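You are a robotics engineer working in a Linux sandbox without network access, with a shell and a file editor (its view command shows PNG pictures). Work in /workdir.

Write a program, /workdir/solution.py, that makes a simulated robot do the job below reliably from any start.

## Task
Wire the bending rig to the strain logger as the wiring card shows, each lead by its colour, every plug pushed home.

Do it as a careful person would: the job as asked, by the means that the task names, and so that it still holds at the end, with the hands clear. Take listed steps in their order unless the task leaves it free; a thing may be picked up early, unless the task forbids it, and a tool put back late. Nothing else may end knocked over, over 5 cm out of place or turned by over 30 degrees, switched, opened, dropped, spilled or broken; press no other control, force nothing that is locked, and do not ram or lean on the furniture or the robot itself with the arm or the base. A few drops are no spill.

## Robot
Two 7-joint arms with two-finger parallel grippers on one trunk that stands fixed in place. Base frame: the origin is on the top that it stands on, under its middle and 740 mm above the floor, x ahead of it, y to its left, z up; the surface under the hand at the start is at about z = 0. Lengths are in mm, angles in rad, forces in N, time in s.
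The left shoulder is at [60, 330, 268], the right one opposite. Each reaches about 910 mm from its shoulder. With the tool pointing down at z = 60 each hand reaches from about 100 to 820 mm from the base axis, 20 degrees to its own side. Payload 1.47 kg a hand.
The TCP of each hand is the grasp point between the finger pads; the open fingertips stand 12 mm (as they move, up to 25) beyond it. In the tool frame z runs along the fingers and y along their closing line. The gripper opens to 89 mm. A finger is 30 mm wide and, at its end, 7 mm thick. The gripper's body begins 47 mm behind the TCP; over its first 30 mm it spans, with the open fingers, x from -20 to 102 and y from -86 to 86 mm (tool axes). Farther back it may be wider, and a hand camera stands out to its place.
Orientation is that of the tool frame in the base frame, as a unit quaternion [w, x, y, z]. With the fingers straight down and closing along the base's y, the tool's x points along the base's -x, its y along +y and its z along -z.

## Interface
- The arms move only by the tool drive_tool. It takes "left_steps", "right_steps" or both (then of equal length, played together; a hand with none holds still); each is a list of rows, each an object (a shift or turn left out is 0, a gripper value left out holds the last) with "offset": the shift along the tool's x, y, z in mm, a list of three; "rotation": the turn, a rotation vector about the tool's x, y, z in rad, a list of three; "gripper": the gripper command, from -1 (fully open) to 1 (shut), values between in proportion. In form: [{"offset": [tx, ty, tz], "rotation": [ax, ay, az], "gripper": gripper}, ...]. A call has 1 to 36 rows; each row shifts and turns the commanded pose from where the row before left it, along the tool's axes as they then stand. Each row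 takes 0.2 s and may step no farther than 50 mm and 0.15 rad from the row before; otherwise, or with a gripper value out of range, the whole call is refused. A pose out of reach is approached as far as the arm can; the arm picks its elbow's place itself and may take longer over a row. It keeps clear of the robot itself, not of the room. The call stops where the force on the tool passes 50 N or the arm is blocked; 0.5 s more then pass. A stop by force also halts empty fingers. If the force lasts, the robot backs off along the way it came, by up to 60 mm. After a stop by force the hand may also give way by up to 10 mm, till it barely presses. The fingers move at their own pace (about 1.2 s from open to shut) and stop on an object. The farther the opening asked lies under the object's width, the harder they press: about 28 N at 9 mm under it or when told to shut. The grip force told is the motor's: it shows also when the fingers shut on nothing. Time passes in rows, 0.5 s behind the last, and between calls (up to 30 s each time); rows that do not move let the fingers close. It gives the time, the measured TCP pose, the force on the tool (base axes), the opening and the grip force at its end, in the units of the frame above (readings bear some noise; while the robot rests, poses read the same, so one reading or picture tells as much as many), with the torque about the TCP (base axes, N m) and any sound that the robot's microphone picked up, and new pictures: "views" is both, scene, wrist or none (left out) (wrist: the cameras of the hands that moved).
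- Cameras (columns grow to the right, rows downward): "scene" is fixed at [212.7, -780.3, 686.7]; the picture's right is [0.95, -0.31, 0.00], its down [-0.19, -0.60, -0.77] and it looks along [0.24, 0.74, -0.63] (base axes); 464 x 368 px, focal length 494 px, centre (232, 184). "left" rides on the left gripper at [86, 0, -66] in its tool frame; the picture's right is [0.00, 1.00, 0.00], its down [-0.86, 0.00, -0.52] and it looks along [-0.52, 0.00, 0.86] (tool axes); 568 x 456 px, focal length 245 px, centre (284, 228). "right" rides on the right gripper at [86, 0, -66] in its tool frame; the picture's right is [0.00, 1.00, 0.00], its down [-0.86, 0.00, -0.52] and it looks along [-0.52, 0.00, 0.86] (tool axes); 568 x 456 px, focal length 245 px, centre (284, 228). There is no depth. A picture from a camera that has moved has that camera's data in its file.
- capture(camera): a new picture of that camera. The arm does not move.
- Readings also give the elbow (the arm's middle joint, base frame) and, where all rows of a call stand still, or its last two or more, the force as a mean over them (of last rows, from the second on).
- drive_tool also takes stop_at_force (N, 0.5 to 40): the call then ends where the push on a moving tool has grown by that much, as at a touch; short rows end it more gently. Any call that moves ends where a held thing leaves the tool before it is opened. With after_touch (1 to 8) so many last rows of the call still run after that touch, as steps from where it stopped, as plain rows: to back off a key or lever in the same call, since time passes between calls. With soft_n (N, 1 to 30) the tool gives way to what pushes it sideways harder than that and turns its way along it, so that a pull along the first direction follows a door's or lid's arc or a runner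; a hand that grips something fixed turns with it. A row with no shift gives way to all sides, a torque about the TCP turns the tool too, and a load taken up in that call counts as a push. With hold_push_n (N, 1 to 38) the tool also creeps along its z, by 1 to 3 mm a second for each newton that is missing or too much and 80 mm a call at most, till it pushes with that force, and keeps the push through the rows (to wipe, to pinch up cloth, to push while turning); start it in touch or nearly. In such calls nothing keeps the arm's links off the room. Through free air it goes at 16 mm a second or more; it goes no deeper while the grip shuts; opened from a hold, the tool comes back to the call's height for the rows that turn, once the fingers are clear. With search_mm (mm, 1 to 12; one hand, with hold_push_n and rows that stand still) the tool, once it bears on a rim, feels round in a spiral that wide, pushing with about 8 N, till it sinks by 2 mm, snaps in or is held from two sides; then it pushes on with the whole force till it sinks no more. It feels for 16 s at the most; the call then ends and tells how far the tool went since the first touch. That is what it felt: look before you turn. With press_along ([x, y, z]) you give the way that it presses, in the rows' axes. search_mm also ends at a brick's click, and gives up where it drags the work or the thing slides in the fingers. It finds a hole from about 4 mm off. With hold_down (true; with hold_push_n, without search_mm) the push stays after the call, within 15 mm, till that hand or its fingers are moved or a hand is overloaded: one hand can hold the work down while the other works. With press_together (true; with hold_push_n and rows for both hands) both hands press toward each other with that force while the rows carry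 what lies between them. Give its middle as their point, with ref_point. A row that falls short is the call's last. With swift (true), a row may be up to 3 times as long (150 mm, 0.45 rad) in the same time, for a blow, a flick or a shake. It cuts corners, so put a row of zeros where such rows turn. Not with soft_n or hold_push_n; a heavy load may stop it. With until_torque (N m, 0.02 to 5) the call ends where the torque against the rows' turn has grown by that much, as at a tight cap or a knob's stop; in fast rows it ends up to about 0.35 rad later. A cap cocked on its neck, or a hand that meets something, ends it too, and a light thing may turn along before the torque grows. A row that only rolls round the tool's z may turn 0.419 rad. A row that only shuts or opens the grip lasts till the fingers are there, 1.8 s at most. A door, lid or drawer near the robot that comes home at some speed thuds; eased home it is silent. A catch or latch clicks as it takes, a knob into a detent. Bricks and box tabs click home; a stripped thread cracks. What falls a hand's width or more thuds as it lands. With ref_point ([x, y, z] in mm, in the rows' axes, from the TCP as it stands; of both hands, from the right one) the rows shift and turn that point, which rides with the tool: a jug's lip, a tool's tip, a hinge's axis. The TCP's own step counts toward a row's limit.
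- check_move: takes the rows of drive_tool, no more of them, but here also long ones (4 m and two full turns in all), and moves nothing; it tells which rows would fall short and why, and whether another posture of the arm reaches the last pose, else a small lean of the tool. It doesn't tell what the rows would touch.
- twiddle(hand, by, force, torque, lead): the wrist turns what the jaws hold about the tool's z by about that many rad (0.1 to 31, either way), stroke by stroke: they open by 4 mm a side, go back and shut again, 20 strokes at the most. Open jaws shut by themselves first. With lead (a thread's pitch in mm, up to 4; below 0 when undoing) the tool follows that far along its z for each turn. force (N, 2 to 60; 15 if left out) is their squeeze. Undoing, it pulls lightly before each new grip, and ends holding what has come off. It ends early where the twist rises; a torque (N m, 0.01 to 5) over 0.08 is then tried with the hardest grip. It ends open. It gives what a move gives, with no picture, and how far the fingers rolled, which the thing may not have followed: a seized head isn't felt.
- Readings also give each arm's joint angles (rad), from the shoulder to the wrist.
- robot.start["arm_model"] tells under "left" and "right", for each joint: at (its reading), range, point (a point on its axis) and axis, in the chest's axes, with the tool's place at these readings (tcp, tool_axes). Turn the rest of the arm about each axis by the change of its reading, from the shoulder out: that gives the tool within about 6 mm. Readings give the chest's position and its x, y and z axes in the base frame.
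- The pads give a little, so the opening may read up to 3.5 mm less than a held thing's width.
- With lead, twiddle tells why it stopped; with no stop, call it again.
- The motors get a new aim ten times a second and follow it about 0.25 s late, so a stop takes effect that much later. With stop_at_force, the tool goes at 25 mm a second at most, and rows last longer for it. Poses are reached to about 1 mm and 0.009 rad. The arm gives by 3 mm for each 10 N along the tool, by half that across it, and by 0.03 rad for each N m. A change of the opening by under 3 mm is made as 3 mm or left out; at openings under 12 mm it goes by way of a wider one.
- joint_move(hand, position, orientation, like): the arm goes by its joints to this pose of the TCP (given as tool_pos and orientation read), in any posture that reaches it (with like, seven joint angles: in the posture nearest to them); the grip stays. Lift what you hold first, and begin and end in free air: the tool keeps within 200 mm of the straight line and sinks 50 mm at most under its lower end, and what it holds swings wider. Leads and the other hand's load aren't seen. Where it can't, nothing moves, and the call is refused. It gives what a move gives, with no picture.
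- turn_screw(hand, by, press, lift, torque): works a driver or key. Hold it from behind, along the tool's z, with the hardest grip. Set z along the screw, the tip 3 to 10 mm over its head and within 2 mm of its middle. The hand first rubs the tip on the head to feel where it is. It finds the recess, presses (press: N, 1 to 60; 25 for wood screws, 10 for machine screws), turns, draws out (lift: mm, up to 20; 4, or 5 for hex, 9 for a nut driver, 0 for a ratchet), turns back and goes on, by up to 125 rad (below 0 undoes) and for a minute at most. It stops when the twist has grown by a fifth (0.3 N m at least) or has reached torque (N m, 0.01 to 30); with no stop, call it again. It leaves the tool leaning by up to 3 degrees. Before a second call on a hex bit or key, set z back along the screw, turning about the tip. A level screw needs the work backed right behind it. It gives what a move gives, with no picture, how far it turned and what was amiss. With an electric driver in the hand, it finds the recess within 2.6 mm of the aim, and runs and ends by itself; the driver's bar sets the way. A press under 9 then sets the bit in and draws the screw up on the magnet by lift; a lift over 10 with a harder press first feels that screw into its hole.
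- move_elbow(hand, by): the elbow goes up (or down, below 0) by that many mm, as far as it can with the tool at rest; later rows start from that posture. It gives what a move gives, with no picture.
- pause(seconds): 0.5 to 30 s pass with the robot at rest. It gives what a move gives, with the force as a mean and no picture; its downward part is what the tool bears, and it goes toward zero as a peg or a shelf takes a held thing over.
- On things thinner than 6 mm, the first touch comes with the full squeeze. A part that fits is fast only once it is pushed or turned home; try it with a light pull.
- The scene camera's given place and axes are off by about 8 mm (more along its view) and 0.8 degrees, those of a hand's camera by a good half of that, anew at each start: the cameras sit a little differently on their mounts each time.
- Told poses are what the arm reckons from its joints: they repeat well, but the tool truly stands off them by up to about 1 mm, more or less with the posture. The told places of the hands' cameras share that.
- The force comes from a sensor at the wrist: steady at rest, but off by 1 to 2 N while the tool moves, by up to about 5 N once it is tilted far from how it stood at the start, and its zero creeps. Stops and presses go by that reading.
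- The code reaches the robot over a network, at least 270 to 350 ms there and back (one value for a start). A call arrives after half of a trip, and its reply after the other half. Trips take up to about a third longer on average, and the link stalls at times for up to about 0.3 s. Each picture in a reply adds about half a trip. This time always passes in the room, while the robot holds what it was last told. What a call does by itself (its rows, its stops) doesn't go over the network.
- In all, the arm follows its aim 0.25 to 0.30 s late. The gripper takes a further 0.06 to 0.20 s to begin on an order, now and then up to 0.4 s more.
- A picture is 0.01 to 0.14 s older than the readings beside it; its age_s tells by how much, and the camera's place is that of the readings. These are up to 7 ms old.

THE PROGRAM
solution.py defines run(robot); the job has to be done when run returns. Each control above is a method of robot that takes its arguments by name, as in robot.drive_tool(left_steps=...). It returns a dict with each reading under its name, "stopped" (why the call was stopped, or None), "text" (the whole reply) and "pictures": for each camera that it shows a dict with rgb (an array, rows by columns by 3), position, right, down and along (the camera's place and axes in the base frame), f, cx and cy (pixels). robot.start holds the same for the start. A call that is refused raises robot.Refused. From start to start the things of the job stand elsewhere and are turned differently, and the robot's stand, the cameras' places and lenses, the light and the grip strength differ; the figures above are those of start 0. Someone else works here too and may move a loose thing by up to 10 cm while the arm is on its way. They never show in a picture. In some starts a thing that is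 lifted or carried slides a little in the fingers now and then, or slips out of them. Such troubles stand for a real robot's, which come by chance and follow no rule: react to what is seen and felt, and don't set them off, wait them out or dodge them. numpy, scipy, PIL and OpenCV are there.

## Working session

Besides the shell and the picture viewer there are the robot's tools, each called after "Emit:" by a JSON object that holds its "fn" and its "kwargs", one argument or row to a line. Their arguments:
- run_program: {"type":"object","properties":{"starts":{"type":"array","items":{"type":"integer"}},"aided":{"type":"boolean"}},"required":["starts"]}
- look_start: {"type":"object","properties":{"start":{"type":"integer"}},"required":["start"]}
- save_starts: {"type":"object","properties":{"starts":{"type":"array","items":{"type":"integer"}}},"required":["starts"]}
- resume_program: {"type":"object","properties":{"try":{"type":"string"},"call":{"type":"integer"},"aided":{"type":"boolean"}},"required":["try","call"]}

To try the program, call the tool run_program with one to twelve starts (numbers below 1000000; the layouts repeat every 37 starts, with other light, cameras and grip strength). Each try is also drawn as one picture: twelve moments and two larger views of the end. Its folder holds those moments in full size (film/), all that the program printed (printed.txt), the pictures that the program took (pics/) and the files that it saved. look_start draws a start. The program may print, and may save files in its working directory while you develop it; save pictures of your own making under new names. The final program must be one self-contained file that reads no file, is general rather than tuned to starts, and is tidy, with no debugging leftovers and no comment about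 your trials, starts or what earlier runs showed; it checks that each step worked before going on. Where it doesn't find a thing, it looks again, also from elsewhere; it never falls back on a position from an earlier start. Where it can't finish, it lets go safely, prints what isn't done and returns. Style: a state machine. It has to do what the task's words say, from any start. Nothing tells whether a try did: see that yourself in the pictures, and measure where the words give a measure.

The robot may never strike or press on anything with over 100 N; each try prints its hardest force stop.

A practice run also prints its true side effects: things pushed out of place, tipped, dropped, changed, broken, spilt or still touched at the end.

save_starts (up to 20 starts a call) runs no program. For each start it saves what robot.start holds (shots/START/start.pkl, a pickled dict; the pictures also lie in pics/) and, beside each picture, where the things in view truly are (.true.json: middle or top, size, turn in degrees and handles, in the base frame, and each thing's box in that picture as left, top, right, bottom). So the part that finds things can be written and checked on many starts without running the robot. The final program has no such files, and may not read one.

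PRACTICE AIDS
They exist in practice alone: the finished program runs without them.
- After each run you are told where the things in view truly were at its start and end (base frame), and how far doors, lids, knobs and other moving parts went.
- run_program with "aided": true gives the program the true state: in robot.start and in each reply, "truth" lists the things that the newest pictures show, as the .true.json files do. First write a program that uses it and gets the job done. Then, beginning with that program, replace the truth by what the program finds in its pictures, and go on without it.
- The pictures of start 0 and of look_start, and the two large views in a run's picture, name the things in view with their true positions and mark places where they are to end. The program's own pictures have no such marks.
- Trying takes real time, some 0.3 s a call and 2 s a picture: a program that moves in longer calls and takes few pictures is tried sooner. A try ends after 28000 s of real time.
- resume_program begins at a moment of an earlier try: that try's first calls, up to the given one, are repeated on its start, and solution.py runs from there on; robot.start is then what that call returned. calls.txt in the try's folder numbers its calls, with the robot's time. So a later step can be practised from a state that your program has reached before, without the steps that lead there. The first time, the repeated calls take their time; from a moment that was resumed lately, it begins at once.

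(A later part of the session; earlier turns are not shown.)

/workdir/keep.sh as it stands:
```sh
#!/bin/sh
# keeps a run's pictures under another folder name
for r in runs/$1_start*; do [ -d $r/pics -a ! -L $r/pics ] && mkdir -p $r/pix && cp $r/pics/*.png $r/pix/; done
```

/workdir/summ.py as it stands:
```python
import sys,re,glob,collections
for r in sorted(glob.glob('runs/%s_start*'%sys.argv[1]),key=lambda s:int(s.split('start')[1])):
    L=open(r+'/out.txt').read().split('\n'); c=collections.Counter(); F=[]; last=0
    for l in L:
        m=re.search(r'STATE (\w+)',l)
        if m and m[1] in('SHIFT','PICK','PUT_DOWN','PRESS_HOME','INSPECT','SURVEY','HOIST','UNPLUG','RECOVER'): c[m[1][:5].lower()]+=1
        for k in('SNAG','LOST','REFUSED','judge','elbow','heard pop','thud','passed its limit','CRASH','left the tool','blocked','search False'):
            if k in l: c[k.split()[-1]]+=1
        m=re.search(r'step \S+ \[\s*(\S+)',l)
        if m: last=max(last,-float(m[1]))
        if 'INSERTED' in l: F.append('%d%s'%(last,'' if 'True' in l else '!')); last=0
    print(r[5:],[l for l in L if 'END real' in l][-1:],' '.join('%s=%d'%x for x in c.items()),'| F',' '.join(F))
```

Emit:
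{"fn": "run_program", "kwargs": {
  "starts": [54,3700,3701,3702,3703,3704,3706,3709,3711,3712,3715,3722],
  "aided": false
}}

```text
start 54: the program ran to its end; ended at 981 s after 524 calls; force stops 1, the hardest at 50 N; side effects: none; picture: runs/034_start54/film.png
truly, at the start (base frame, mm): green lead middle [400.0, -118.0, 3.0]; green plug middle [431.0, 144.0, 7.0], turned -8.0 degrees; green plug middle [362.0, -377.0, 7.0], turned -179.0 degrees; red lead middle [260.0, -117.0, 3.0]; red plug middle [209.0, 134.0, 7.0], turned -2.0 degrees; red plug middle [315.0, -365.0, 7.0], turned 168.0 degrees; yellow lead middle [400.0, 20.0, 4.0]; yellow plug middle [403.0, 285.0, 7.0], turned 180.0 degrees; yellow plug middle [416.0, -244.0, 7.0], turned 6.0 degrees; blue lead middle [359.0, -140.0, 4.0]; blue plug middle [305.0, 115.0, 7.0], turned 176.0 degrees; blue plug middle [433.0, -394.0, 7.0], turned 12.0 degrees; white lead middle [351.0, -22.0, 4.0]; white plug middle [356.0, 242.0, 7.0], turned 178.0 degrees; white plug middle [350.0, -287.0, 7.0], turned 4.0 degrees; orange lead middle [283.0, 15.0, 4.0]
truly, at the end (base frame, mm): green lead middle [370.0, 74.0, 20.0]; green plug middle [483.0, 267.0, 40.0], turned 87.0 degrees; green plug middle [432.0, -93.0, 40.0], turned 93.0 degrees; red lead middle [335.0, 94.0, 18.0]; red plug middle [482.0, 223.0, 40.0], turned -93.0 degrees; red plug middle [431.0, -49.0, 40.0], turned 82.0 degrees; yellow lead middle [360.0, 9.0, 16.0]; yellow plug middle [480.0, 179.0, 40.0], turned -90.0 degrees; yellow plug middle [435.0, -181.0, 40.0], turned -90.0 degrees; blue lead middle [340.0, 29.0, 17.0]; blue plug middle [478.0, 135.0, 40.0], turned 85.0 degrees; blue plug middle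 [434.0, -137.0, 40.0], turned 95.0 degrees; white lead middle [358.0, -74.0, 18.0]; white plug middle [475.0, 91.0, 40.0], turned 85.0 degrees; white plug middle [438.0, -268.0, 40.0], turned 93.0 degrees; orange lead middle [331.0, -81.0, 18.0]

start 3700: the program ran to its end; ended at 1097 s after 564 calls; force stops 2, the hardest at 52 N; side effects: none; picture: runs/034_start3700/film.png
truly, at the start (base frame, mm): green lead middle [332.0, 32.0, 3.0]; green plug middle [333.0, 297.0, 7.0], turned 0.0 degrees; green plug middle [332.0, -233.0, 7.0], turned -1.0 degrees; red lead middle [221.0, 2.0, 3.0]; red plug middle [225.0, 267.0, 7.0], turned -1.0 degrees; red plug middle [219.0, -263.0, 7.0], turned -2.0 degrees; yellow lead middle [411.0, 5.0, 3.0]; yellow plug middle [422.0, 270.0, 7.0], turned 178.0 degrees; yellow plug middle [403.0, -260.0, 7.0], turned -2.0 degrees; blue lead middle [306.0, -39.0, 3.0]; blue plug middle [309.0, 226.0, 7.0], turned -1.0 degrees; blue plug middle [301.0, -304.0, 7.0], turned 179.0 degrees; white lead middle [372.0, -27.0, 3.0]; white plug middle [372.0, 238.0, 7.0], turned -179.0 degrees; white plug middle [371.0, -292.0, 7.0], turned -180.0 degrees; orange lead middle [261.0, -12.0, 3.0]
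truly, at the end (base frame, mm): green lead middle [333.0, 89.0, 18.0]; green plug middle [446.0, 268.0, 40.0], turned -86.0 degrees; green plug middle [427.0, -95.0, 40.0], turned -95.0 degrees; red lead middle [314.0, 92.0, 19.0]; red plug middle [445.0, 224.0, 40.0], turned 96.0 degrees; red plug middle [430.0, -51.0, 40.0], turned -112.0 degrees; yellow lead middle [332.0, 0.0, 18.0]; yellow plug middle [445.0, 180.0, 40.0], turned -88.0 degrees; yellow plug middle [420.0, -183.0, 40.0], turned -96.0 degrees; blue lead middle [314.0, 19.0, 18.0]; blue plug middle [444.0, 136.0, 40.0], turned -89.0 degrees; blue plug middle [423.0, -139.0, 40.0], turned -95.0 degrees; white lead middle [328.0, -80.0, 17.0]; white plug middle [444.0, 92.0, 40.0], turned 69.0 degrees; white plug middle [415.0, -271.0, 40.0], turned 91.0 degrees; orange lead middle [307.0, -81.0, 17.0]

start 3701: the program ran to its end; ended at 1141 s after 586 calls; force stops 0; side effects: none; picture: runs/034_start3701/film.png
truly, at the start (base frame, mm): green lead middle [412.0, 132.0, 4.0]; green plug middle [345.0, 384.0, 7.0], turned 6.0 degrees; green plug middle [449.0, -120.0, 7.0], turned 164.0 degrees; red lead middle [170.0, -58.0, 3.0]; red plug middle [194.0, 206.0, 7.0], turned -5.0 degrees; red plug middle [146.0, -321.0, 7.0], turned -6.0 degrees; yellow lead middle [380.0, -17.0, 4.0]; yellow plug middle [386.0, 237.0, 7.0], turned 158.0 degrees; yellow plug middle [434.0, -275.0, 7.0], turned 6.0 degrees; blue lead middle [287.0, -33.0, 3.0]; blue plug middle [302.0, 232.0, 7.0], turned -4.0 degrees; blue plug middle [269.0, -297.0, 7.0], turned 176.0 degrees; white lead middle [405.0, -20.0, 3.0]; white plug middle [418.0, 240.0, 7.0], turned 7.0 degrees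; white plug middle [396.0, -282.0, 7.0], turned -179.0 degrees; orange lead middle [266.0, 95.0, 3.0]
truly, at the end (base frame, mm): green lead middle [368.0, 130.0, 17.0]; green plug middle [472.0, 312.0, 40.0], turned 84.0 degrees; green plug middle [466.0, -51.0, 40.0], turned -95.0 degrees; red lead middle [345.0, 136.0, 20.0]; red plug middle [470.0, 269.0, 40.0], turned 87.0 degrees; red plug middle [467.0, -7.0, 40.0], turned 32.0 degrees; yellow lead middle [365.0, 51.0, 18.0]; yellow plug middle [468.0, 224.0, 40.0], turned 84.0 degrees; yellow plug middle [462.0, -139.0, 40.0], turned 175.0 degrees; blue lead middle [341.0, 47.0, 17.0]; blue plug middle [465.0, 181.0, 40.0], turned -90.0 degrees; blue plug middle [463.0, -95.0, 40.0], turned -94.0 degrees; white lead middle [361.0, -41.0, 16.0]; white plug middle [463.0, 137.0, 40.0], turned 84.0 degrees; white plug middle [458.0, -226.0, 40.0], turned 91.0 degrees; orange lead middle [336.0, -41.0, 17.0]

start 3702: the program ran to its end; ended at 1088 s after 557 calls; force stops 0; side effects: none; picture: runs/034_start3702/film.png
truly, at the start (base frame, mm): green lead middle [397.0, 78.0, 3.0]; green plug middle [380.0, 340.0, 7.0], turned -177.0 degrees; green plug middle [419.0, -184.0, 7.0], turned 1.0 degrees; red lead middle [187.0, -49.0, 3.0]; red plug middle [200.0, 216.0, 7.0], turned -3.0 degrees; red plug middle [174.0, -313.0, 7.0], turned -4.0 degrees; yellow lead middle [417.0, -1.0, 4.0]; yellow plug middle [408.0, 250.0, 7.0], turned 28.0 degrees; yellow plug middle [399.0, -260.0, 7.0], turned -177.0 degrees; blue lead middle [319.0, -43.0, 3.0]; blue plug middle [308.0, 221.0, 7.0], turned 2.0 degrees; blue plug middle [327.0, -308.0, 7.0], turned -178.0 degrees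; white lead middle [367.0, 8.0, 3.0]; white plug middle [366.0, 273.0, 7.0], turned -180.0 degrees; white plug middle [366.0, -257.0, 7.0], turned -180.0 degrees; orange lead middle [275.0, -75.0, 3.0]
truly, at the end (base frame, mm): green lead middle [335.0, 59.0, 14.0]; green plug middle [429.0, 259.0, 40.0], turned 103.0 degrees; green plug middle [437.0, -102.0, 40.0], turned 98.0 degrees; red lead middle [314.0, 67.0, 17.0]; red plug middle [440.0, 216.0, 40.0], turned -72.0 degrees; red plug middle [433.0, -58.0, 40.0], turned -90.0 degrees; yellow lead middle [348.0, -19.0, 17.0]; yellow plug middle [451.0, 174.0, 40.0], turned -75.0 degrees; yellow plug middle [449.0, -189.0, 40.0], turned -84.0 degrees; blue lead middle [343.0, -37.0, 19.0]; blue plug middle [461.0, 131.0, 40.0], turned -74.0 degrees; blue plug middle [442.0, -146.0, 40.0], turned -85.0 degrees; white lead middle [360.0, -95.0, 21.0]; white plug middle [473.0, 88.0, 40.0], turned 90.0 degrees; white plug middle [459.0, -276.0, 40.0], turned 98.0 degrees; orange lead middle [345.0, -103.0, 19.0]

start 3703: the program ran to its end; ended at 1554 s after 801 calls; force stops 0; side effects: none; picture: runs/034_start3703/film.png
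truly, at the start (base frame, mm): green lead middle [371.0, -7.0, 3.0]; green plug middle [373.0, 258.0, 7.0], turned -1.0 degrees; green plug middle [368.0, -272.0, 7.0], turned -1.0 degrees; red lead middle [178.0, 181.0, 3.0]; red plug middle [178.0, 446.0, 7.0], turned 0.0 degrees; red plug middle [180.0, -84.0, 7.0], turned -1.0 degrees; yellow lead middle [350.0, 100.0, 3.0]; yellow plug middle [350.0, 365.0, 7.0], turned -180.0 degrees; yellow plug middle [350.0, -165.0, 7.0], turned 0.0 degrees; blue lead middle [255.0, 91.0, 3.0]; blue plug middle [258.0, 356.0, 7.0], turned -1.0 degrees; blue plug middle [250.0, -174.0, 7.0], turned 179.0 degrees; white lead middle [315.0, 60.0, 3.0]; white plug middle [320.0, 325.0, 7.0], turned 180.0 degrees; white plug middle [308.0, -205.0, 7.0], turned 179.0 degrees; orange lead middle [195.0, 28.0, 3.0]
truly, at the end (base frame, mm): green lead middle [306.0, 202.0, 17.0]; green plug middle [415.0, 377.0, 40.0], turned 91.0 degrees; green plug middle [409.0, 15.0, 40.0], turned 79.0 degrees; red lead middle [292.0, 204.0, 20.0]; red plug middle [417.0, 333.0, 40.0], turned 96.0 degrees; red plug middle [418.0, 59.0, 41.0], turned -77.0 degrees; yellow lead middle [301.0, 121.0, 18.0]; yellow plug middle [419.0, 289.0, 40.0], turned -91.0 degrees; yellow plug middle [390.0, -71.0, 40.0], turned -101.0 degrees; blue lead middle [292.0, 95.0, 21.0]; blue plug middle [420.0, 245.0, 40.0], turned -90.0 degrees; blue plug middle [399.0, -28.0, 40.0], turned -100.0 degrees; white lead middle [290.0, 30.0, 19.0]; white plug middle [420.0, 201.0, 40.0], turned 104.0 degrees; white plug middle [370.0, -156.0, 40.0], turned 72.0 degrees; orange lead middle [276.0, 37.0, 18.0]

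start 3704: the program ran to its end; ended at 1153 s after 629 calls; force stops 0; side effects: none; picture: runs/034_start3704/film.png
truly, at the start (base frame, mm): green lead middle [337.0, -133.0, 3.0]; green plug middle [332.0, 131.0, 7.0], turned 1.0 degrees; green plug middle [342.0, -398.0, 7.0], turned 1.0 degrees; red lead middle [246.0, 18.0, 3.0]; red plug middle [272.0, 282.0, 7.0], turned -5.0 degrees; red plug middle [205.0, -243.0, 7.0], turned 167.0 degrees; yellow lead middle [435.0, 15.0, 3.0]; yellow plug middle [438.0, 280.0, 7.0], turned 180.0 degrees; yellow plug middle [432.0, -250.0, 7.0], turned -1.0 degrees; blue lead middle [314.0, -41.0, 3.0]; blue plug middle [317.0, 224.0, 7.0], turned -1.0 degrees; blue plug middle [307.0, -306.0, 7.0], turned 179.0 degrees; white lead middle [403.0, -180.0, 3.0]; white plug middle [373.0, 84.0, 7.0], turned -173.0 degrees; white plug middle [432.0, -443.0, 7.0], turned -173.0 degrees; orange lead middle [212.0, -105.0, 3.0]
truly, at the end (base frame, mm): green lead middle [369.0, 41.0, 17.0]; green plug middle [486.0, 222.0, 40.0], turned -85.0 degrees; green plug middle [452.0, -144.0, 40.0], turned -95.0 degrees; red lead middle [347.0, 43.0, 17.0]; red plug middle [487.0, 178.0, 40.0], turned -86.0 degrees; red plug middle [451.0, -100.0, 40.0], turned -92.0 degrees; yellow lead middle [372.0, -44.0, 16.0]; yellow plug middle [488.0, 134.0, 40.0], turned 90.0 degrees; yellow plug middle [451.0, -232.0, 40.0], turned 91.0 degrees; blue lead middle [349.0, -43.0, 16.0]; blue plug middle [489.0, 90.0, 40.0], turned -75.0 degrees; blue plug middle [452.0, -188.0, 40.0], turned 106.0 degrees; white lead middle [369.0, -133.0, 17.0]; white plug middle [488.0, 46.0, 40.0], turned -86.0 degrees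; white plug middle [451.0, -320.0, 40.0], turned 101.0 degrees; orange lead middle [348.0, -132.0, 20.0]

start 3706: the program ran to its end; ended at 2604 s after 1234 calls; force stops 0; side effects: none; picture: runs/034_start3706/film.png
truly, at the start (base frame, mm): green lead middle [282.0, -112.0, 3.0]; green plug middle [282.0, 153.0, 7.0], turned 0.0 degrees; green plug middle [282.0, -377.0, 7.0], turned -1.0 degrees; red lead middle [167.0, -138.0, 3.0]; red plug middle [156.0, 127.0, 7.0], turned 2.0 degrees; red plug middle [178.0, -403.0, 7.0], turned 1.0 degrees; yellow lead middle [371.0, -116.0, 3.0]; yellow plug middle [378.0, 149.0, 7.0], turned 179.0 degrees; yellow plug middle [364.0, -380.0, 7.0], turned -2.0 degrees; blue lead middle [330.0, -206.0, 3.0]; blue plug middle [366.0, 56.0, 7.0], turned -7.0 degrees; blue plug middle [291.0, -468.0, 7.0], turned 172.0 degrees; white lead middle [336.0, -35.0, 4.0]; white plug middle [337.0, 228.0, 7.0], turned 177.0 degrees; white plug middle [383.0, -293.0, 7.0], turned 18.0 degrees; orange lead middle [219.0, -111.0, 3.0]
truly, at the end (base frame, mm): green lead middle [310.0, -37.0, 16.0]; green plug middle [398.0, 169.0, 40.0], turned -61.0 degrees; green plug middle [393.0, -181.0, 40.0], turned 88.0 degrees; red lead middle [297.0, -43.0, 21.0]; red plug middle [405.0, 126.0, 40.0], turned -41.0 degrees; red plug middle [396.0, -137.0, 40.0], turned -149.0 degrees; yellow lead middle [315.0, -79.0, 22.0]; yellow plug middle [412.0, 83.0, 40.0], turned -79.0 degrees; yellow plug middle [387.0, -268.0, 40.0], turned -93.0 degrees; blue lead middle [290.0, -101.0, 14.0]; blue plug middle [420.0, 40.0, 40.0], turned -80.0 degrees; blue plug middle [391.0, -224.0, 40.0], turned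 -134.0 degrees; white lead middle [313.0, -147.0, 25.0]; white plug middle [427.0, -3.0, 40.0], turned 97.0 degrees; white plug middle [381.0, -355.0, 40.0], turned 84.0 degrees; orange lead middle [283.0, -182.0, 19.0]

start 3709: the program ran to its end; ended at 1001 s after 554 calls; force stops 1, the hardest at 50 N; side effects: none; picture: runs/034_start3709/film.png
truly, at the start (base frame, mm): green lead middle [368.0, -74.0, 6.0]; green plug middle [336.0, 189.0, 7.0], turned -176.0 degrees; green plug middle [417.0, -334.0, 7.0], turned 6.0 degrees; red lead middle [260.0, 110.0, 4.0]; red plug middle [319.0, 366.0, 7.0], turned -10.0 degrees; red plug middle [172.0, -138.0, 7.0], turned 161.0 degrees; yellow lead middle [402.0, 70.0, 3.0]; yellow plug middle [403.0, 335.0, 7.0], turned -180.0 degrees; yellow plug middle [402.0, -195.0, 7.0], turned 0.0 degrees; blue lead middle [230.0, -59.0, 5.0]; blue plug middle [171.0, 186.0, 7.0], turned -13.0 degrees; blue plug middle [269.0, -306.0, 7.0], turned 167.0 degrees; white lead middle [353.0, 44.0, 3.0]; white plug middle [372.0, 305.0, 7.0], turned -179.0 degrees; white plug middle [352.0, -213.0, 7.0], turned 22.0 degrees; orange lead middle [232.0, 42.0, 3.0]
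truly, at the end (base frame, mm): green lead middle [365.0, 142.0, 18.0]; green plug middle [471.0, 327.0, 40.0], turned -68.0 degrees; green plug middle [456.0, -33.0, 40.0], turned -99.0 degrees; red lead middle [343.0, 155.0, 18.0]; red plug middle [467.0, 283.0, 40.0], turned -79.0 degrees; red plug middle [461.0, 11.0, 40.0], turned -98.0 degrees; yellow lead middle [356.0, 67.0, 15.0]; yellow plug middle [463.0, 239.0, 40.0], turned 81.0 degrees; yellow plug middle [448.0, -120.0, 40.0], turned -110.0 degrees; blue lead middle [336.0, 44.0, 20.0]; blue plug middle [458.0, 196.0, 40.0], turned 84.0 degrees; blue plug middle [452.0, -77.0, 40.0], turned -85.0 degrees; white lead middle [356.0, -8.0, 18.0]; white plug middle [453.0, 152.0, 40.0], turned 80.0 degrees; white plug middle [438.0, -208.0, 40.0], turned 90.0 degrees; orange lead middle [325.0, -10.0, 17.0]

start 3711: the program ran to its end; ended at 1253 s after 682 calls; force stops 0; side effects: none; picture: runs/034_start3711/film.png
truly, at the start (base frame, mm): green lead middle [348.0, 41.0, 4.0]; green plug middle [331.0, 306.0, 7.0], turned -175.0 degrees; green plug middle [383.0, -221.0, 7.0], turned 12.0 degrees; red lead middle [210.0, 48.0, 5.0]; red plug middle [224.0, 312.0, 7.0], turned -6.0 degrees; red plug middle [175.0, -214.0, 7.0], turned 172.0 degrees; yellow lead middle [359.0, -71.0, 3.0]; yellow plug middle [369.0, 192.0, 7.0], turned 180.0 degrees; yellow plug middle [364.0, -333.0, 7.0], turned 9.0 degrees; blue lead middle [264.0, -27.0, 3.0]; blue plug middle [262.0, 238.0, 7.0], turned 0.0 degrees; blue plug middle [264.0, -292.0, 7.0], turned -180.0 degrees; white lead middle [315.0, -32.0, 3.0]; white plug middle [317.0, 233.0, 7.0], turned -180.0 degrees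; white plug middle [313.0, -297.0, 7.0], turned 180.0 degrees; orange lead middle [187.0, -70.0, 5.0]
truly, at the end (base frame, mm): green lead middle [308.0, 32.0, 15.0]; green plug middle [402.0, 220.0, 40.0], turned -87.0 degrees; green plug middle [408.0, -151.0, 40.0], turned -88.0 degrees; red lead middle [281.0, 32.0, 19.0]; red plug middle [399.0, 176.0, 40.0], turned -93.0 degrees; red plug middle [406.0, -107.0, 40.0], turned -87.0 degrees; yellow lead middle [311.0, -56.0, 16.0]; yellow plug middle [396.0, 132.0, 40.0], turned 74.0 degrees; yellow plug middle [412.0, -238.0, 40.0], turned 97.0 degrees; blue lead middle [283.0, -56.0, 16.0]; blue plug middle [394.0, 88.0, 40.0], turned -39.0 degrees; blue plug middle [411.0, -195.0, 40.0], turned 110.0 degrees; white lead middle [309.0, -143.0, 16.0]; white plug middle [391.0, 44.0, 40.0], turned 81.0 degrees; white plug middle [418.0, -326.0, 40.0], turned 94.0 degrees; orange lead middle [282.0, -144.0, 20.0]

start 3712: the program ran to its end; ended at 1127 s after 593 calls; force stops 0; side effects: none; picture: runs/034_start3712/film.png
truly, at the start (base frame, mm): green lead middle [298.0, -137.0, 3.0]; green plug middle [334.0, 126.0, 7.0], turned -8.0 degrees; green plug middle [261.0, -399.0, 7.0], turned -8.0 degrees; red lead middle [219.0, -83.0, 4.0]; red plug middle [216.0, 172.0, 7.0], turned 161.0 degrees; red plug middle [221.0, -342.0, 7.0], turned -10.0 degrees; yellow lead middle [431.0, -46.0, 3.0]; yellow plug middle [451.0, 219.0, 7.0], turned 176.0 degrees; yellow plug middle [413.0, -310.0, 7.0], turned -5.0 degrees; blue lead middle [375.0, -201.0, 4.0]; blue plug middle [423.0, 41.0, 7.0], turned 19.0 degrees; blue plug middle [307.0, -446.0, 7.0], turned -178.0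 degrees; white lead middle [367.0, -83.0, 3.0]; white plug middle [386.0, 172.0, 7.0], turned 163.0 degrees; white plug middle [372.0, -335.0, 7.0], turned -23.0 degrees; orange lead middle [222.0, -30.0, 3.0]
truly, at the end (base frame, mm): green lead middle [355.0, 42.0, 18.0]; green plug middle [465.0, 220.0, 40.0], turned 87.0 degrees; green plug middle [455.0, -144.0, 40.0], turned -132.0 degrees; red lead middle [352.0, 7.0, 22.0]; red plug middle [468.0, 176.0, 40.0], turned 93.0 degrees; red plug middle [460.0, -100.0, 40.0], turned 84.0 degrees; yellow lead middle [355.0, -42.0, 15.0]; yellow plug middle [472.0, 132.0, 40.0], turned 93.0 degrees; yellow plug middle [443.0, -231.0, 40.0], turned 84.0 degrees; blue lead middle [338.0, -45.0, 15.0]; blue plug middle [474.0, 89.0, 40.0], turned -84.0 degrees; blue plug middle [449.0, -188.0, 40.0], turned -99.0 degrees; white lead middle [350.0, -128.0, 19.0]; white plug middle [478.0, 45.0, 40.0], turned -63.0 degrees; white plug middle [432.0, -319.0, 40.0], turned 89.0 degrees; orange lead middle [349.0, -98.0, 21.0]

start 3715: the program ran to its end; ended at 1058 s after 571 calls; force stops 0; side effects: none; picture: runs/034_start3715/film.png
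truly, at the start (base frame, mm): green lead middle [333.0, 141.0, 3.0]; green plug middle [334.0, 406.0, 7.0], turned 0.0 degrees; green plug middle [331.0, -124.0, 7.0], turned -1.0 degrees; red lead middle [230.0, 3.0, 4.0]; red plug middle [191.0, 246.0, 7.0], turned 160.0 degrees; red plug middle [287.0, -247.0, 7.0], turned -1.0 degrees; yellow lead middle [401.0, 63.0, 3.0]; yellow plug middle [405.0, 328.0, 7.0], turned 179.0 degrees; yellow plug middle [398.0, -202.0, 7.0], turned -1.0 degrees; blue lead middle [298.0, 80.0, 3.0]; blue plug middle [296.0, 345.0, 7.0], turned 0.0 degrees; blue plug middle [296.0, -185.0, 7.0], turned -180.0 degrees; white lead middle [367.0, 108.0, 3.0]; white plug middle [366.0, 373.0, 7.0], turned -180.0 degrees; white plug middle [366.0, -157.0, 7.0], turned -180.0 degrees; orange lead middle [226.0, 80.0, 3.0]
truly, at the end (base frame, mm): green lead middle [339.0, 194.0, 16.0]; green plug middle [460.0, 371.0, 40.0], turned 92.0 degrees; green plug middle [429.0, 13.0, 40.0], turned -98.0 degrees; red lead middle [326.0, 191.0, 17.0]; red plug middle [463.0, 327.0, 40.0], turned -67.0 degrees; red plug middle [431.0, 57.0, 40.0], turned -95.0 degrees; yellow lead middle [341.0, 112.0, 16.0]; yellow plug middle [466.0, 283.0, 40.0], turned 93.0 degrees; yellow plug middle [422.0, -74.0, 40.0], turned 87.0 degrees; blue lead middle [323.0, 113.0, 16.0]; blue plug middle [469.0, 240.0, 40.0], turned 92.0 degrees; blue plug middle [426.0, -31.0, 40.0], turned 87.0 degrees; white lead middle [339.0, 27.0, 19.0]; white plug middle [472.0, 196.0, 40.0], turned 86.0 degrees; white plug middle [415.0, -162.0, 40.0], turned 91.0 degrees; orange lead middle [322.0, 28.0, 20.0]

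start 3722: the program ran to its end; ended at 1214 s after 647 calls; force stops 0; side effects: none; picture: runs/034_start3722/film.png
truly, at the start (base frame, mm): green lead middle [336.0, 20.0, 3.0]; green plug middle [336.0, 285.0, 7.0], turned 0.0 degrees; green plug middle [335.0, -245.0, 7.0], turned -1.0 degrees; red lead middle [287.0, 128.0, 3.0]; red plug middle [349.0, 386.0, 7.0], turned 167.0 degrees; red plug middle [244.0, -132.0, 7.0], turned -5.0 degrees; yellow lead middle [399.0, 0.0, 3.0]; yellow plug middle [400.0, 265.0, 7.0], turned -180.0 degrees; yellow plug middle [400.0, -265.0, 7.0], turned 0.0 degrees; blue lead middle [304.0, -71.0, 3.0]; blue plug middle [309.0, 194.0, 7.0], turned -2.0 degrees; blue plug middle [297.0, -336.0, 7.0], turned 179.0 degrees; white lead middle [367.0, 8.0, 3.0]; white plug middle [366.0, 273.0, 7.0], turned -180.0 degrees; white plug middle [366.0, -257.0, 7.0], turned -180.0 degrees; orange lead middle [206.0, -19.0, 3.0]
truly, at the end (base frame, mm): green lead middle [322.0, 77.0, 18.0]; green plug middle [414.0, 273.0, 40.0], turned -84.0 degrees; green plug middle [427.0, -91.0, 40.0], turned -93.0 degrees; red lead middle [298.0, 88.0, 18.0]; red plug middle [415.0, 229.0, 40.0], turned 91.0 degrees; red plug middle [428.0, -47.0, 40.0], turned 90.0 degrees; yellow lead middle [323.0, -4.0, 17.0]; yellow plug middle [418.0, 185.0, 40.0], turned 91.0 degrees; yellow plug middle [426.0, -179.0, 40.0], turned 91.0 degrees; blue lead middle [308.0, 1.0, 18.0]; blue plug middle [419.0, 141.0, 40.0], turned -85.0 degrees; blue plug middle [425.0, -135.0, 40.0], turned -98.0 degrees; white lead middle [326.0, -74.0, 16.0]; white plug middle [421.0, 97.0, 40.0], turned 94.0 degrees; white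 plug middle [424.0, -267.0, 40.0], turned 86.0 degrees; orange lead middle [300.0, -87.0, 20.0]
```

```bash
cd /workdir && ./keep.sh 034; python3 summ.py 034 2>&1 | tail -80
```

```text
034_start54 ['[524 981] END real 2042 cpu 62'] surve=11 elbow=3 shift=4 pick=6 limit=1 press=1 inspe=1 | F 19 15 12 22 14 10 11 7 18 21 24! 10
034_start3700 ['[564 1097] END real 2128 cpu 71'] surve=14 shift=6 elbow=3 pick=7 limit=2 press=1 inspe=1 | F 17 14 8 18 21 10 17 10 11 9 22! 11
034_start3701 ['[586 1141] END real 2123 cpu 77'] surve=13 elbow=3 shift=6 pick=6 press=2 inspe=1 | F 10 24! 18 16 15 10 17 14 22! 10 21 12
034_start3702 ['[557 1088] END real 2056 cpu 83'] surve=13 shift=6 elbow=1 pick=6 inspe=1 | F 12 14 13 12 19 15 15 20 17 20 14 11
034_start3703 ['[801 1554] END real 2940 cpu 119'] surve=20 elbow=9 shift=13 pick=6 press=4 inspe=1 | F 8 10 20 20 9 22! 26 26! 20 16 24! 16!
034_start3704 ['[629 1153] END real 2111 cpu 77'] surve=14 elbow=9 shift=7 pick=6 press=2 inspe=1 | F 17 22! 22 19 18 11 22! 21 23 20 21 21
034_start3706 ['[1234 2604] END real 5471 cpu 236'] surve=42 elbow=11 shift=28 pick=10 put_d=4 press=2 judge=3 inspe=2 | F 14 16 17 18 8 14 14 21 11 20 24! 12
034_start3709 ['[554 1001] END real 2032 cpu 57'] surve=10 elbow=5 shift=3 pick=6 limit=1 press=3 inspe=1 | F 20 24! 21 14 12 22! 21 19! 25 9 13 16
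034_start3711 ['[682 1253] END real 2657 cpu 85'] surve=15 shift=8 pick=6 press=3 elbow=4 inspe=1 | F 8 14 16 12! 22! 21 28 10 17! 11 15 12
034_start3712 ['[593 1127] END real 2236 cpu 73'] surve=13 shift=6 pick=6 press=2 inspe=1 | F 17 17 11 22 24! 20 22 16 15 21! 18 9
034_start3715 ['[571 1058] END real 2113 cpu 71'] surve=12 shift=5 pick=6 press=2 inspe=1 | F 19 23! 22! 12 18 8 17 15 10 14 15 18
034_start3722 ['[647 1214] END real 2352 cpu 88'] surve=15 shift=8 pick=6 press=3 elbow=1 inspe=1 | F 17 22! 18 22! 21 17 26! 11 21 14 17 10
```

```bash
cd /workdir && grep -n "passed its limit" runs/034_*/out.txt | cut -c1-260; ls runs/034_start54; cat lg.sh; cat sh2.py | head -40
```

```text
runs/034_start3700/out.txt:83:[133 256] STOP stopped in row 1 (left hand): the force on the tool passed its limit at 50 N (the readings are from after the stop); the commanded
runs/034_start3700/out.txt:227:[293 565] STOP stopped in row 3 (left hand): the force on the tool passed its limit at 52 N (the readings are from after the stop); the commanded
runs/034_start3709/out.txt:89:[141 245] STOP stopped in row 3 (left hand): the force on the tool passed its limit at 50 N (the readings are from after the stop); the commanded
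runs/034_start54/out.txt:91:[142 258] STOP stopped in row 1 (left hand): the force on the tool passed its limit at 50 N (the readings are from after the stop); the commanded
cal.pkl
calls.txt
film
film.png
log.pkl
out.txt
pics
pix
printed.txt
solution.py
#!/bin/bash
# lg.sh run from to [exclude regex]
awk -F'[][ ]' -v a=$2 -v b=$3 '$2>=a && $2<=b' runs/$1/out.txt | grep -v "PIC survey\|STATE\|  step\|heard snap\|\] fit \|${4:-XXXX}" | sed 's/the readings are from.*//; s/the commanded.*//; s/array//g; s/  */ /g' | cut -c1-${W:-170}
# compact story of a run: shifts and picks with plug places before/after
import sys,re
seen={}; pend=None
def show(c): return re.sub(r', \d+\)',')',seen.get(c,'')).replace(' ','')
for l in open('runs/'+sys.argv[1]+'/out.txt'):
    if not l.startswith('['): continue
    k=l[1:].split()[0]; t=l.split('] ',1)[1].strip(); t=re.sub(' +',' ',t)
    m=re.match(r'seen (\w+) (.*)',t)
    if m: seen[m[1]]=m[2]
    if t.startswith('lead '):
        if pend: print('->',show(pend)); pend=None
        lead=t.split()[1]
    if t.startswith('shift options'): tgt=t.split()[2:4]
    if t.startswith('down'): d=t.split()
    if t.startswith('shift by'):
        v=[round(float(x)) for x in re.search(r'\[(.*?)\]',t)[1].split()[:2]]
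        print(k,lead[0].upper(),'sh',tgt[0],tgt[1][0],'via',d[3],d[2][0],d[5],v,show(tgt[0]),end=' '); pend=tgt[0]
    if t.startswith('down') and d[3]=='barrel': print(k,'PICK',d[1],d[2][0],d[5],show(d[1]))
    if re.match('CAUGHT|HOOKED|SNAG|LOST|INTERR|STATE PUT|STATE HOIST|FAULT|UNPLUGGED|INSERTED.*False|PRESSED|judge',t): print(' !!',k,t[:80],end=' ' if pend else '\n')
```

```bash
cd /workdir && for p in "034_start3700 83" "034_start3700 227" "034_start3709 89" "034_start54 91"; do set -- $p; echo "=== $1"; sed -n "$(( $2 - 9 )),$(( $2 + 4 ))p" runs/$1/out.txt | cut -c1-230; done
```

```text
=== 034_start3700
[124 231] tilt yellow right 0.0 [ 0.  5. 10.]
[125 241] STATE INSERT
[126 241] PIC held yellow left track True [0.1 0.2 0. ] hold [-7.5 -0.  20.5] seen [-7.4  0.1 18.4] 0.57 0.56 gap 13.4 
[126 241] fit yellow False 6.59
[129 250] feel (0, 0) 3.35 [-0.7 -0.3 -2.6]
[130 251]   step 0.0 [-3.6  1.1 -3.1]
[131 253]   step 1.6 [-17.2   3.    2. ]
[132 254]   step 3.1 [-1.5 -1.6 -4.7]
[133 256] heard snap
[133 256] STOP stopped in row 1 (left hand): the force on the tool passed its limit at 50 N (the readings are from after the stop); the commanded
[133 256]   step 3.8 [-1.7  0.1 -0.5]
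[134 257] INSERTED yellow left True [ 2.7 -1.2 -1.5]
[136 260] STATE CARRY
[137 262] STATE INSERT
=== 034_start3700
[285 552] feel (0, 0) 7.07 [-1.4 -0.5  0.1]
[286 554]   step 0.8 [-4.2 -0.8  0.4]
[287 555]   step 2.71 [-4.7  0.2 -0.1]
[288 557]   step 3.21 [-7.1  0.  -0.3]
[289 558]   step 4.2 [-9.9 -0.2 -0.6]
[290 560]   step 4.8 [-14.4   0.8   0. ]
[291 561]   step 4.8 [-19.5   0.9   2.3]
[292 563]   step 5.0 [-21.5  -0.5  -0.8]
[293 565] heard snap
[293 565] STOP stopped in row 3 (left hand): the force on the tool passed its limit at 52 N (the readings are from after the stop); the commanded
[293 565]   step 9.71 [ 5.3 -3.7 -7.4]
[294 566] INSERTED blue left True [-8.9 -0.8 10.8]
[296 570] STATE CARRY
[298 575] STATE INSERT
=== 034_start3709
[132 232]   step 3.32 [-5.4 -0.5 -0.7]
[134 235]   step 0.4 [-7.1 -0.7 -1.1]
[135 236]   step 1.21 [-9.8 -0.1 -1.4]
[136 238]   step 2.21 [-13.5  -1.2   0.2]
[137 239]   step 3.01 [-16.1  -0.8   0.5]
[138 241]   step 3.41 [-20.8  -1.8   1.2]
[139 243]   step 4.83 [-19.6  -1.1  -1.1]
[140 244] heard snap
[140 244]   step 8.0 [ -9.8  -0.9 -12.1]
[141 245] STOP stopped in row 3 (left hand): the force on the tool passed its limit at 50 N (the readings are from after the stop); the commanded
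[141 245] INSERTED yellow left True [-10.7  -1.2  -4. ]
[143 248] STATE CARRY
[144 250] STATE INSERT
[145 250] PIC held yellow right track True [-0.1 -0.1  0. ] hold [-7.3 -0.  21. ] seen [-7.2 -0.  21.2] 1.6 0.53 gap 13.9 
=== 034_start54
[133 246]   step 2.2 [-4.6 -0.1 -1.4]
[135 249]   step 0.72 [-6.1  0.8 -1.5]
[136 250]   step 1.81 [-8.4 -0.1 -2.2]
[137 252]   step 2.62 [-11.8   0.5  -0.6]
[138 253]   step 3.31 [-15.4   0.4  -0.7]
[139 254]   step 4.12 [-19.7   0.5   2. ]
[140 256]   step 6.11 [-19.6  -0.1  -0.7]
[141 257] heard snap
[141 257]   step 8.22 [ -8.1  -1.9 -13.7]
[142 258] STOP stopped in row 1 (left hand): the force on the tool passed its limit at 50 N (the readings are from after the stop); the commanded
[142 258] INSERTED yellow left True [-3.5  0.9  0.6]
[144 262] STATE CARRY
[145 264] STATE INSERT
[146 264] PIC held yellow right track True [0.1 0.  0. ] hold [-7.8 -0.  20.7] seen [-7.9  0.  20.7] 3.27 0.52 gap 13.5 
```

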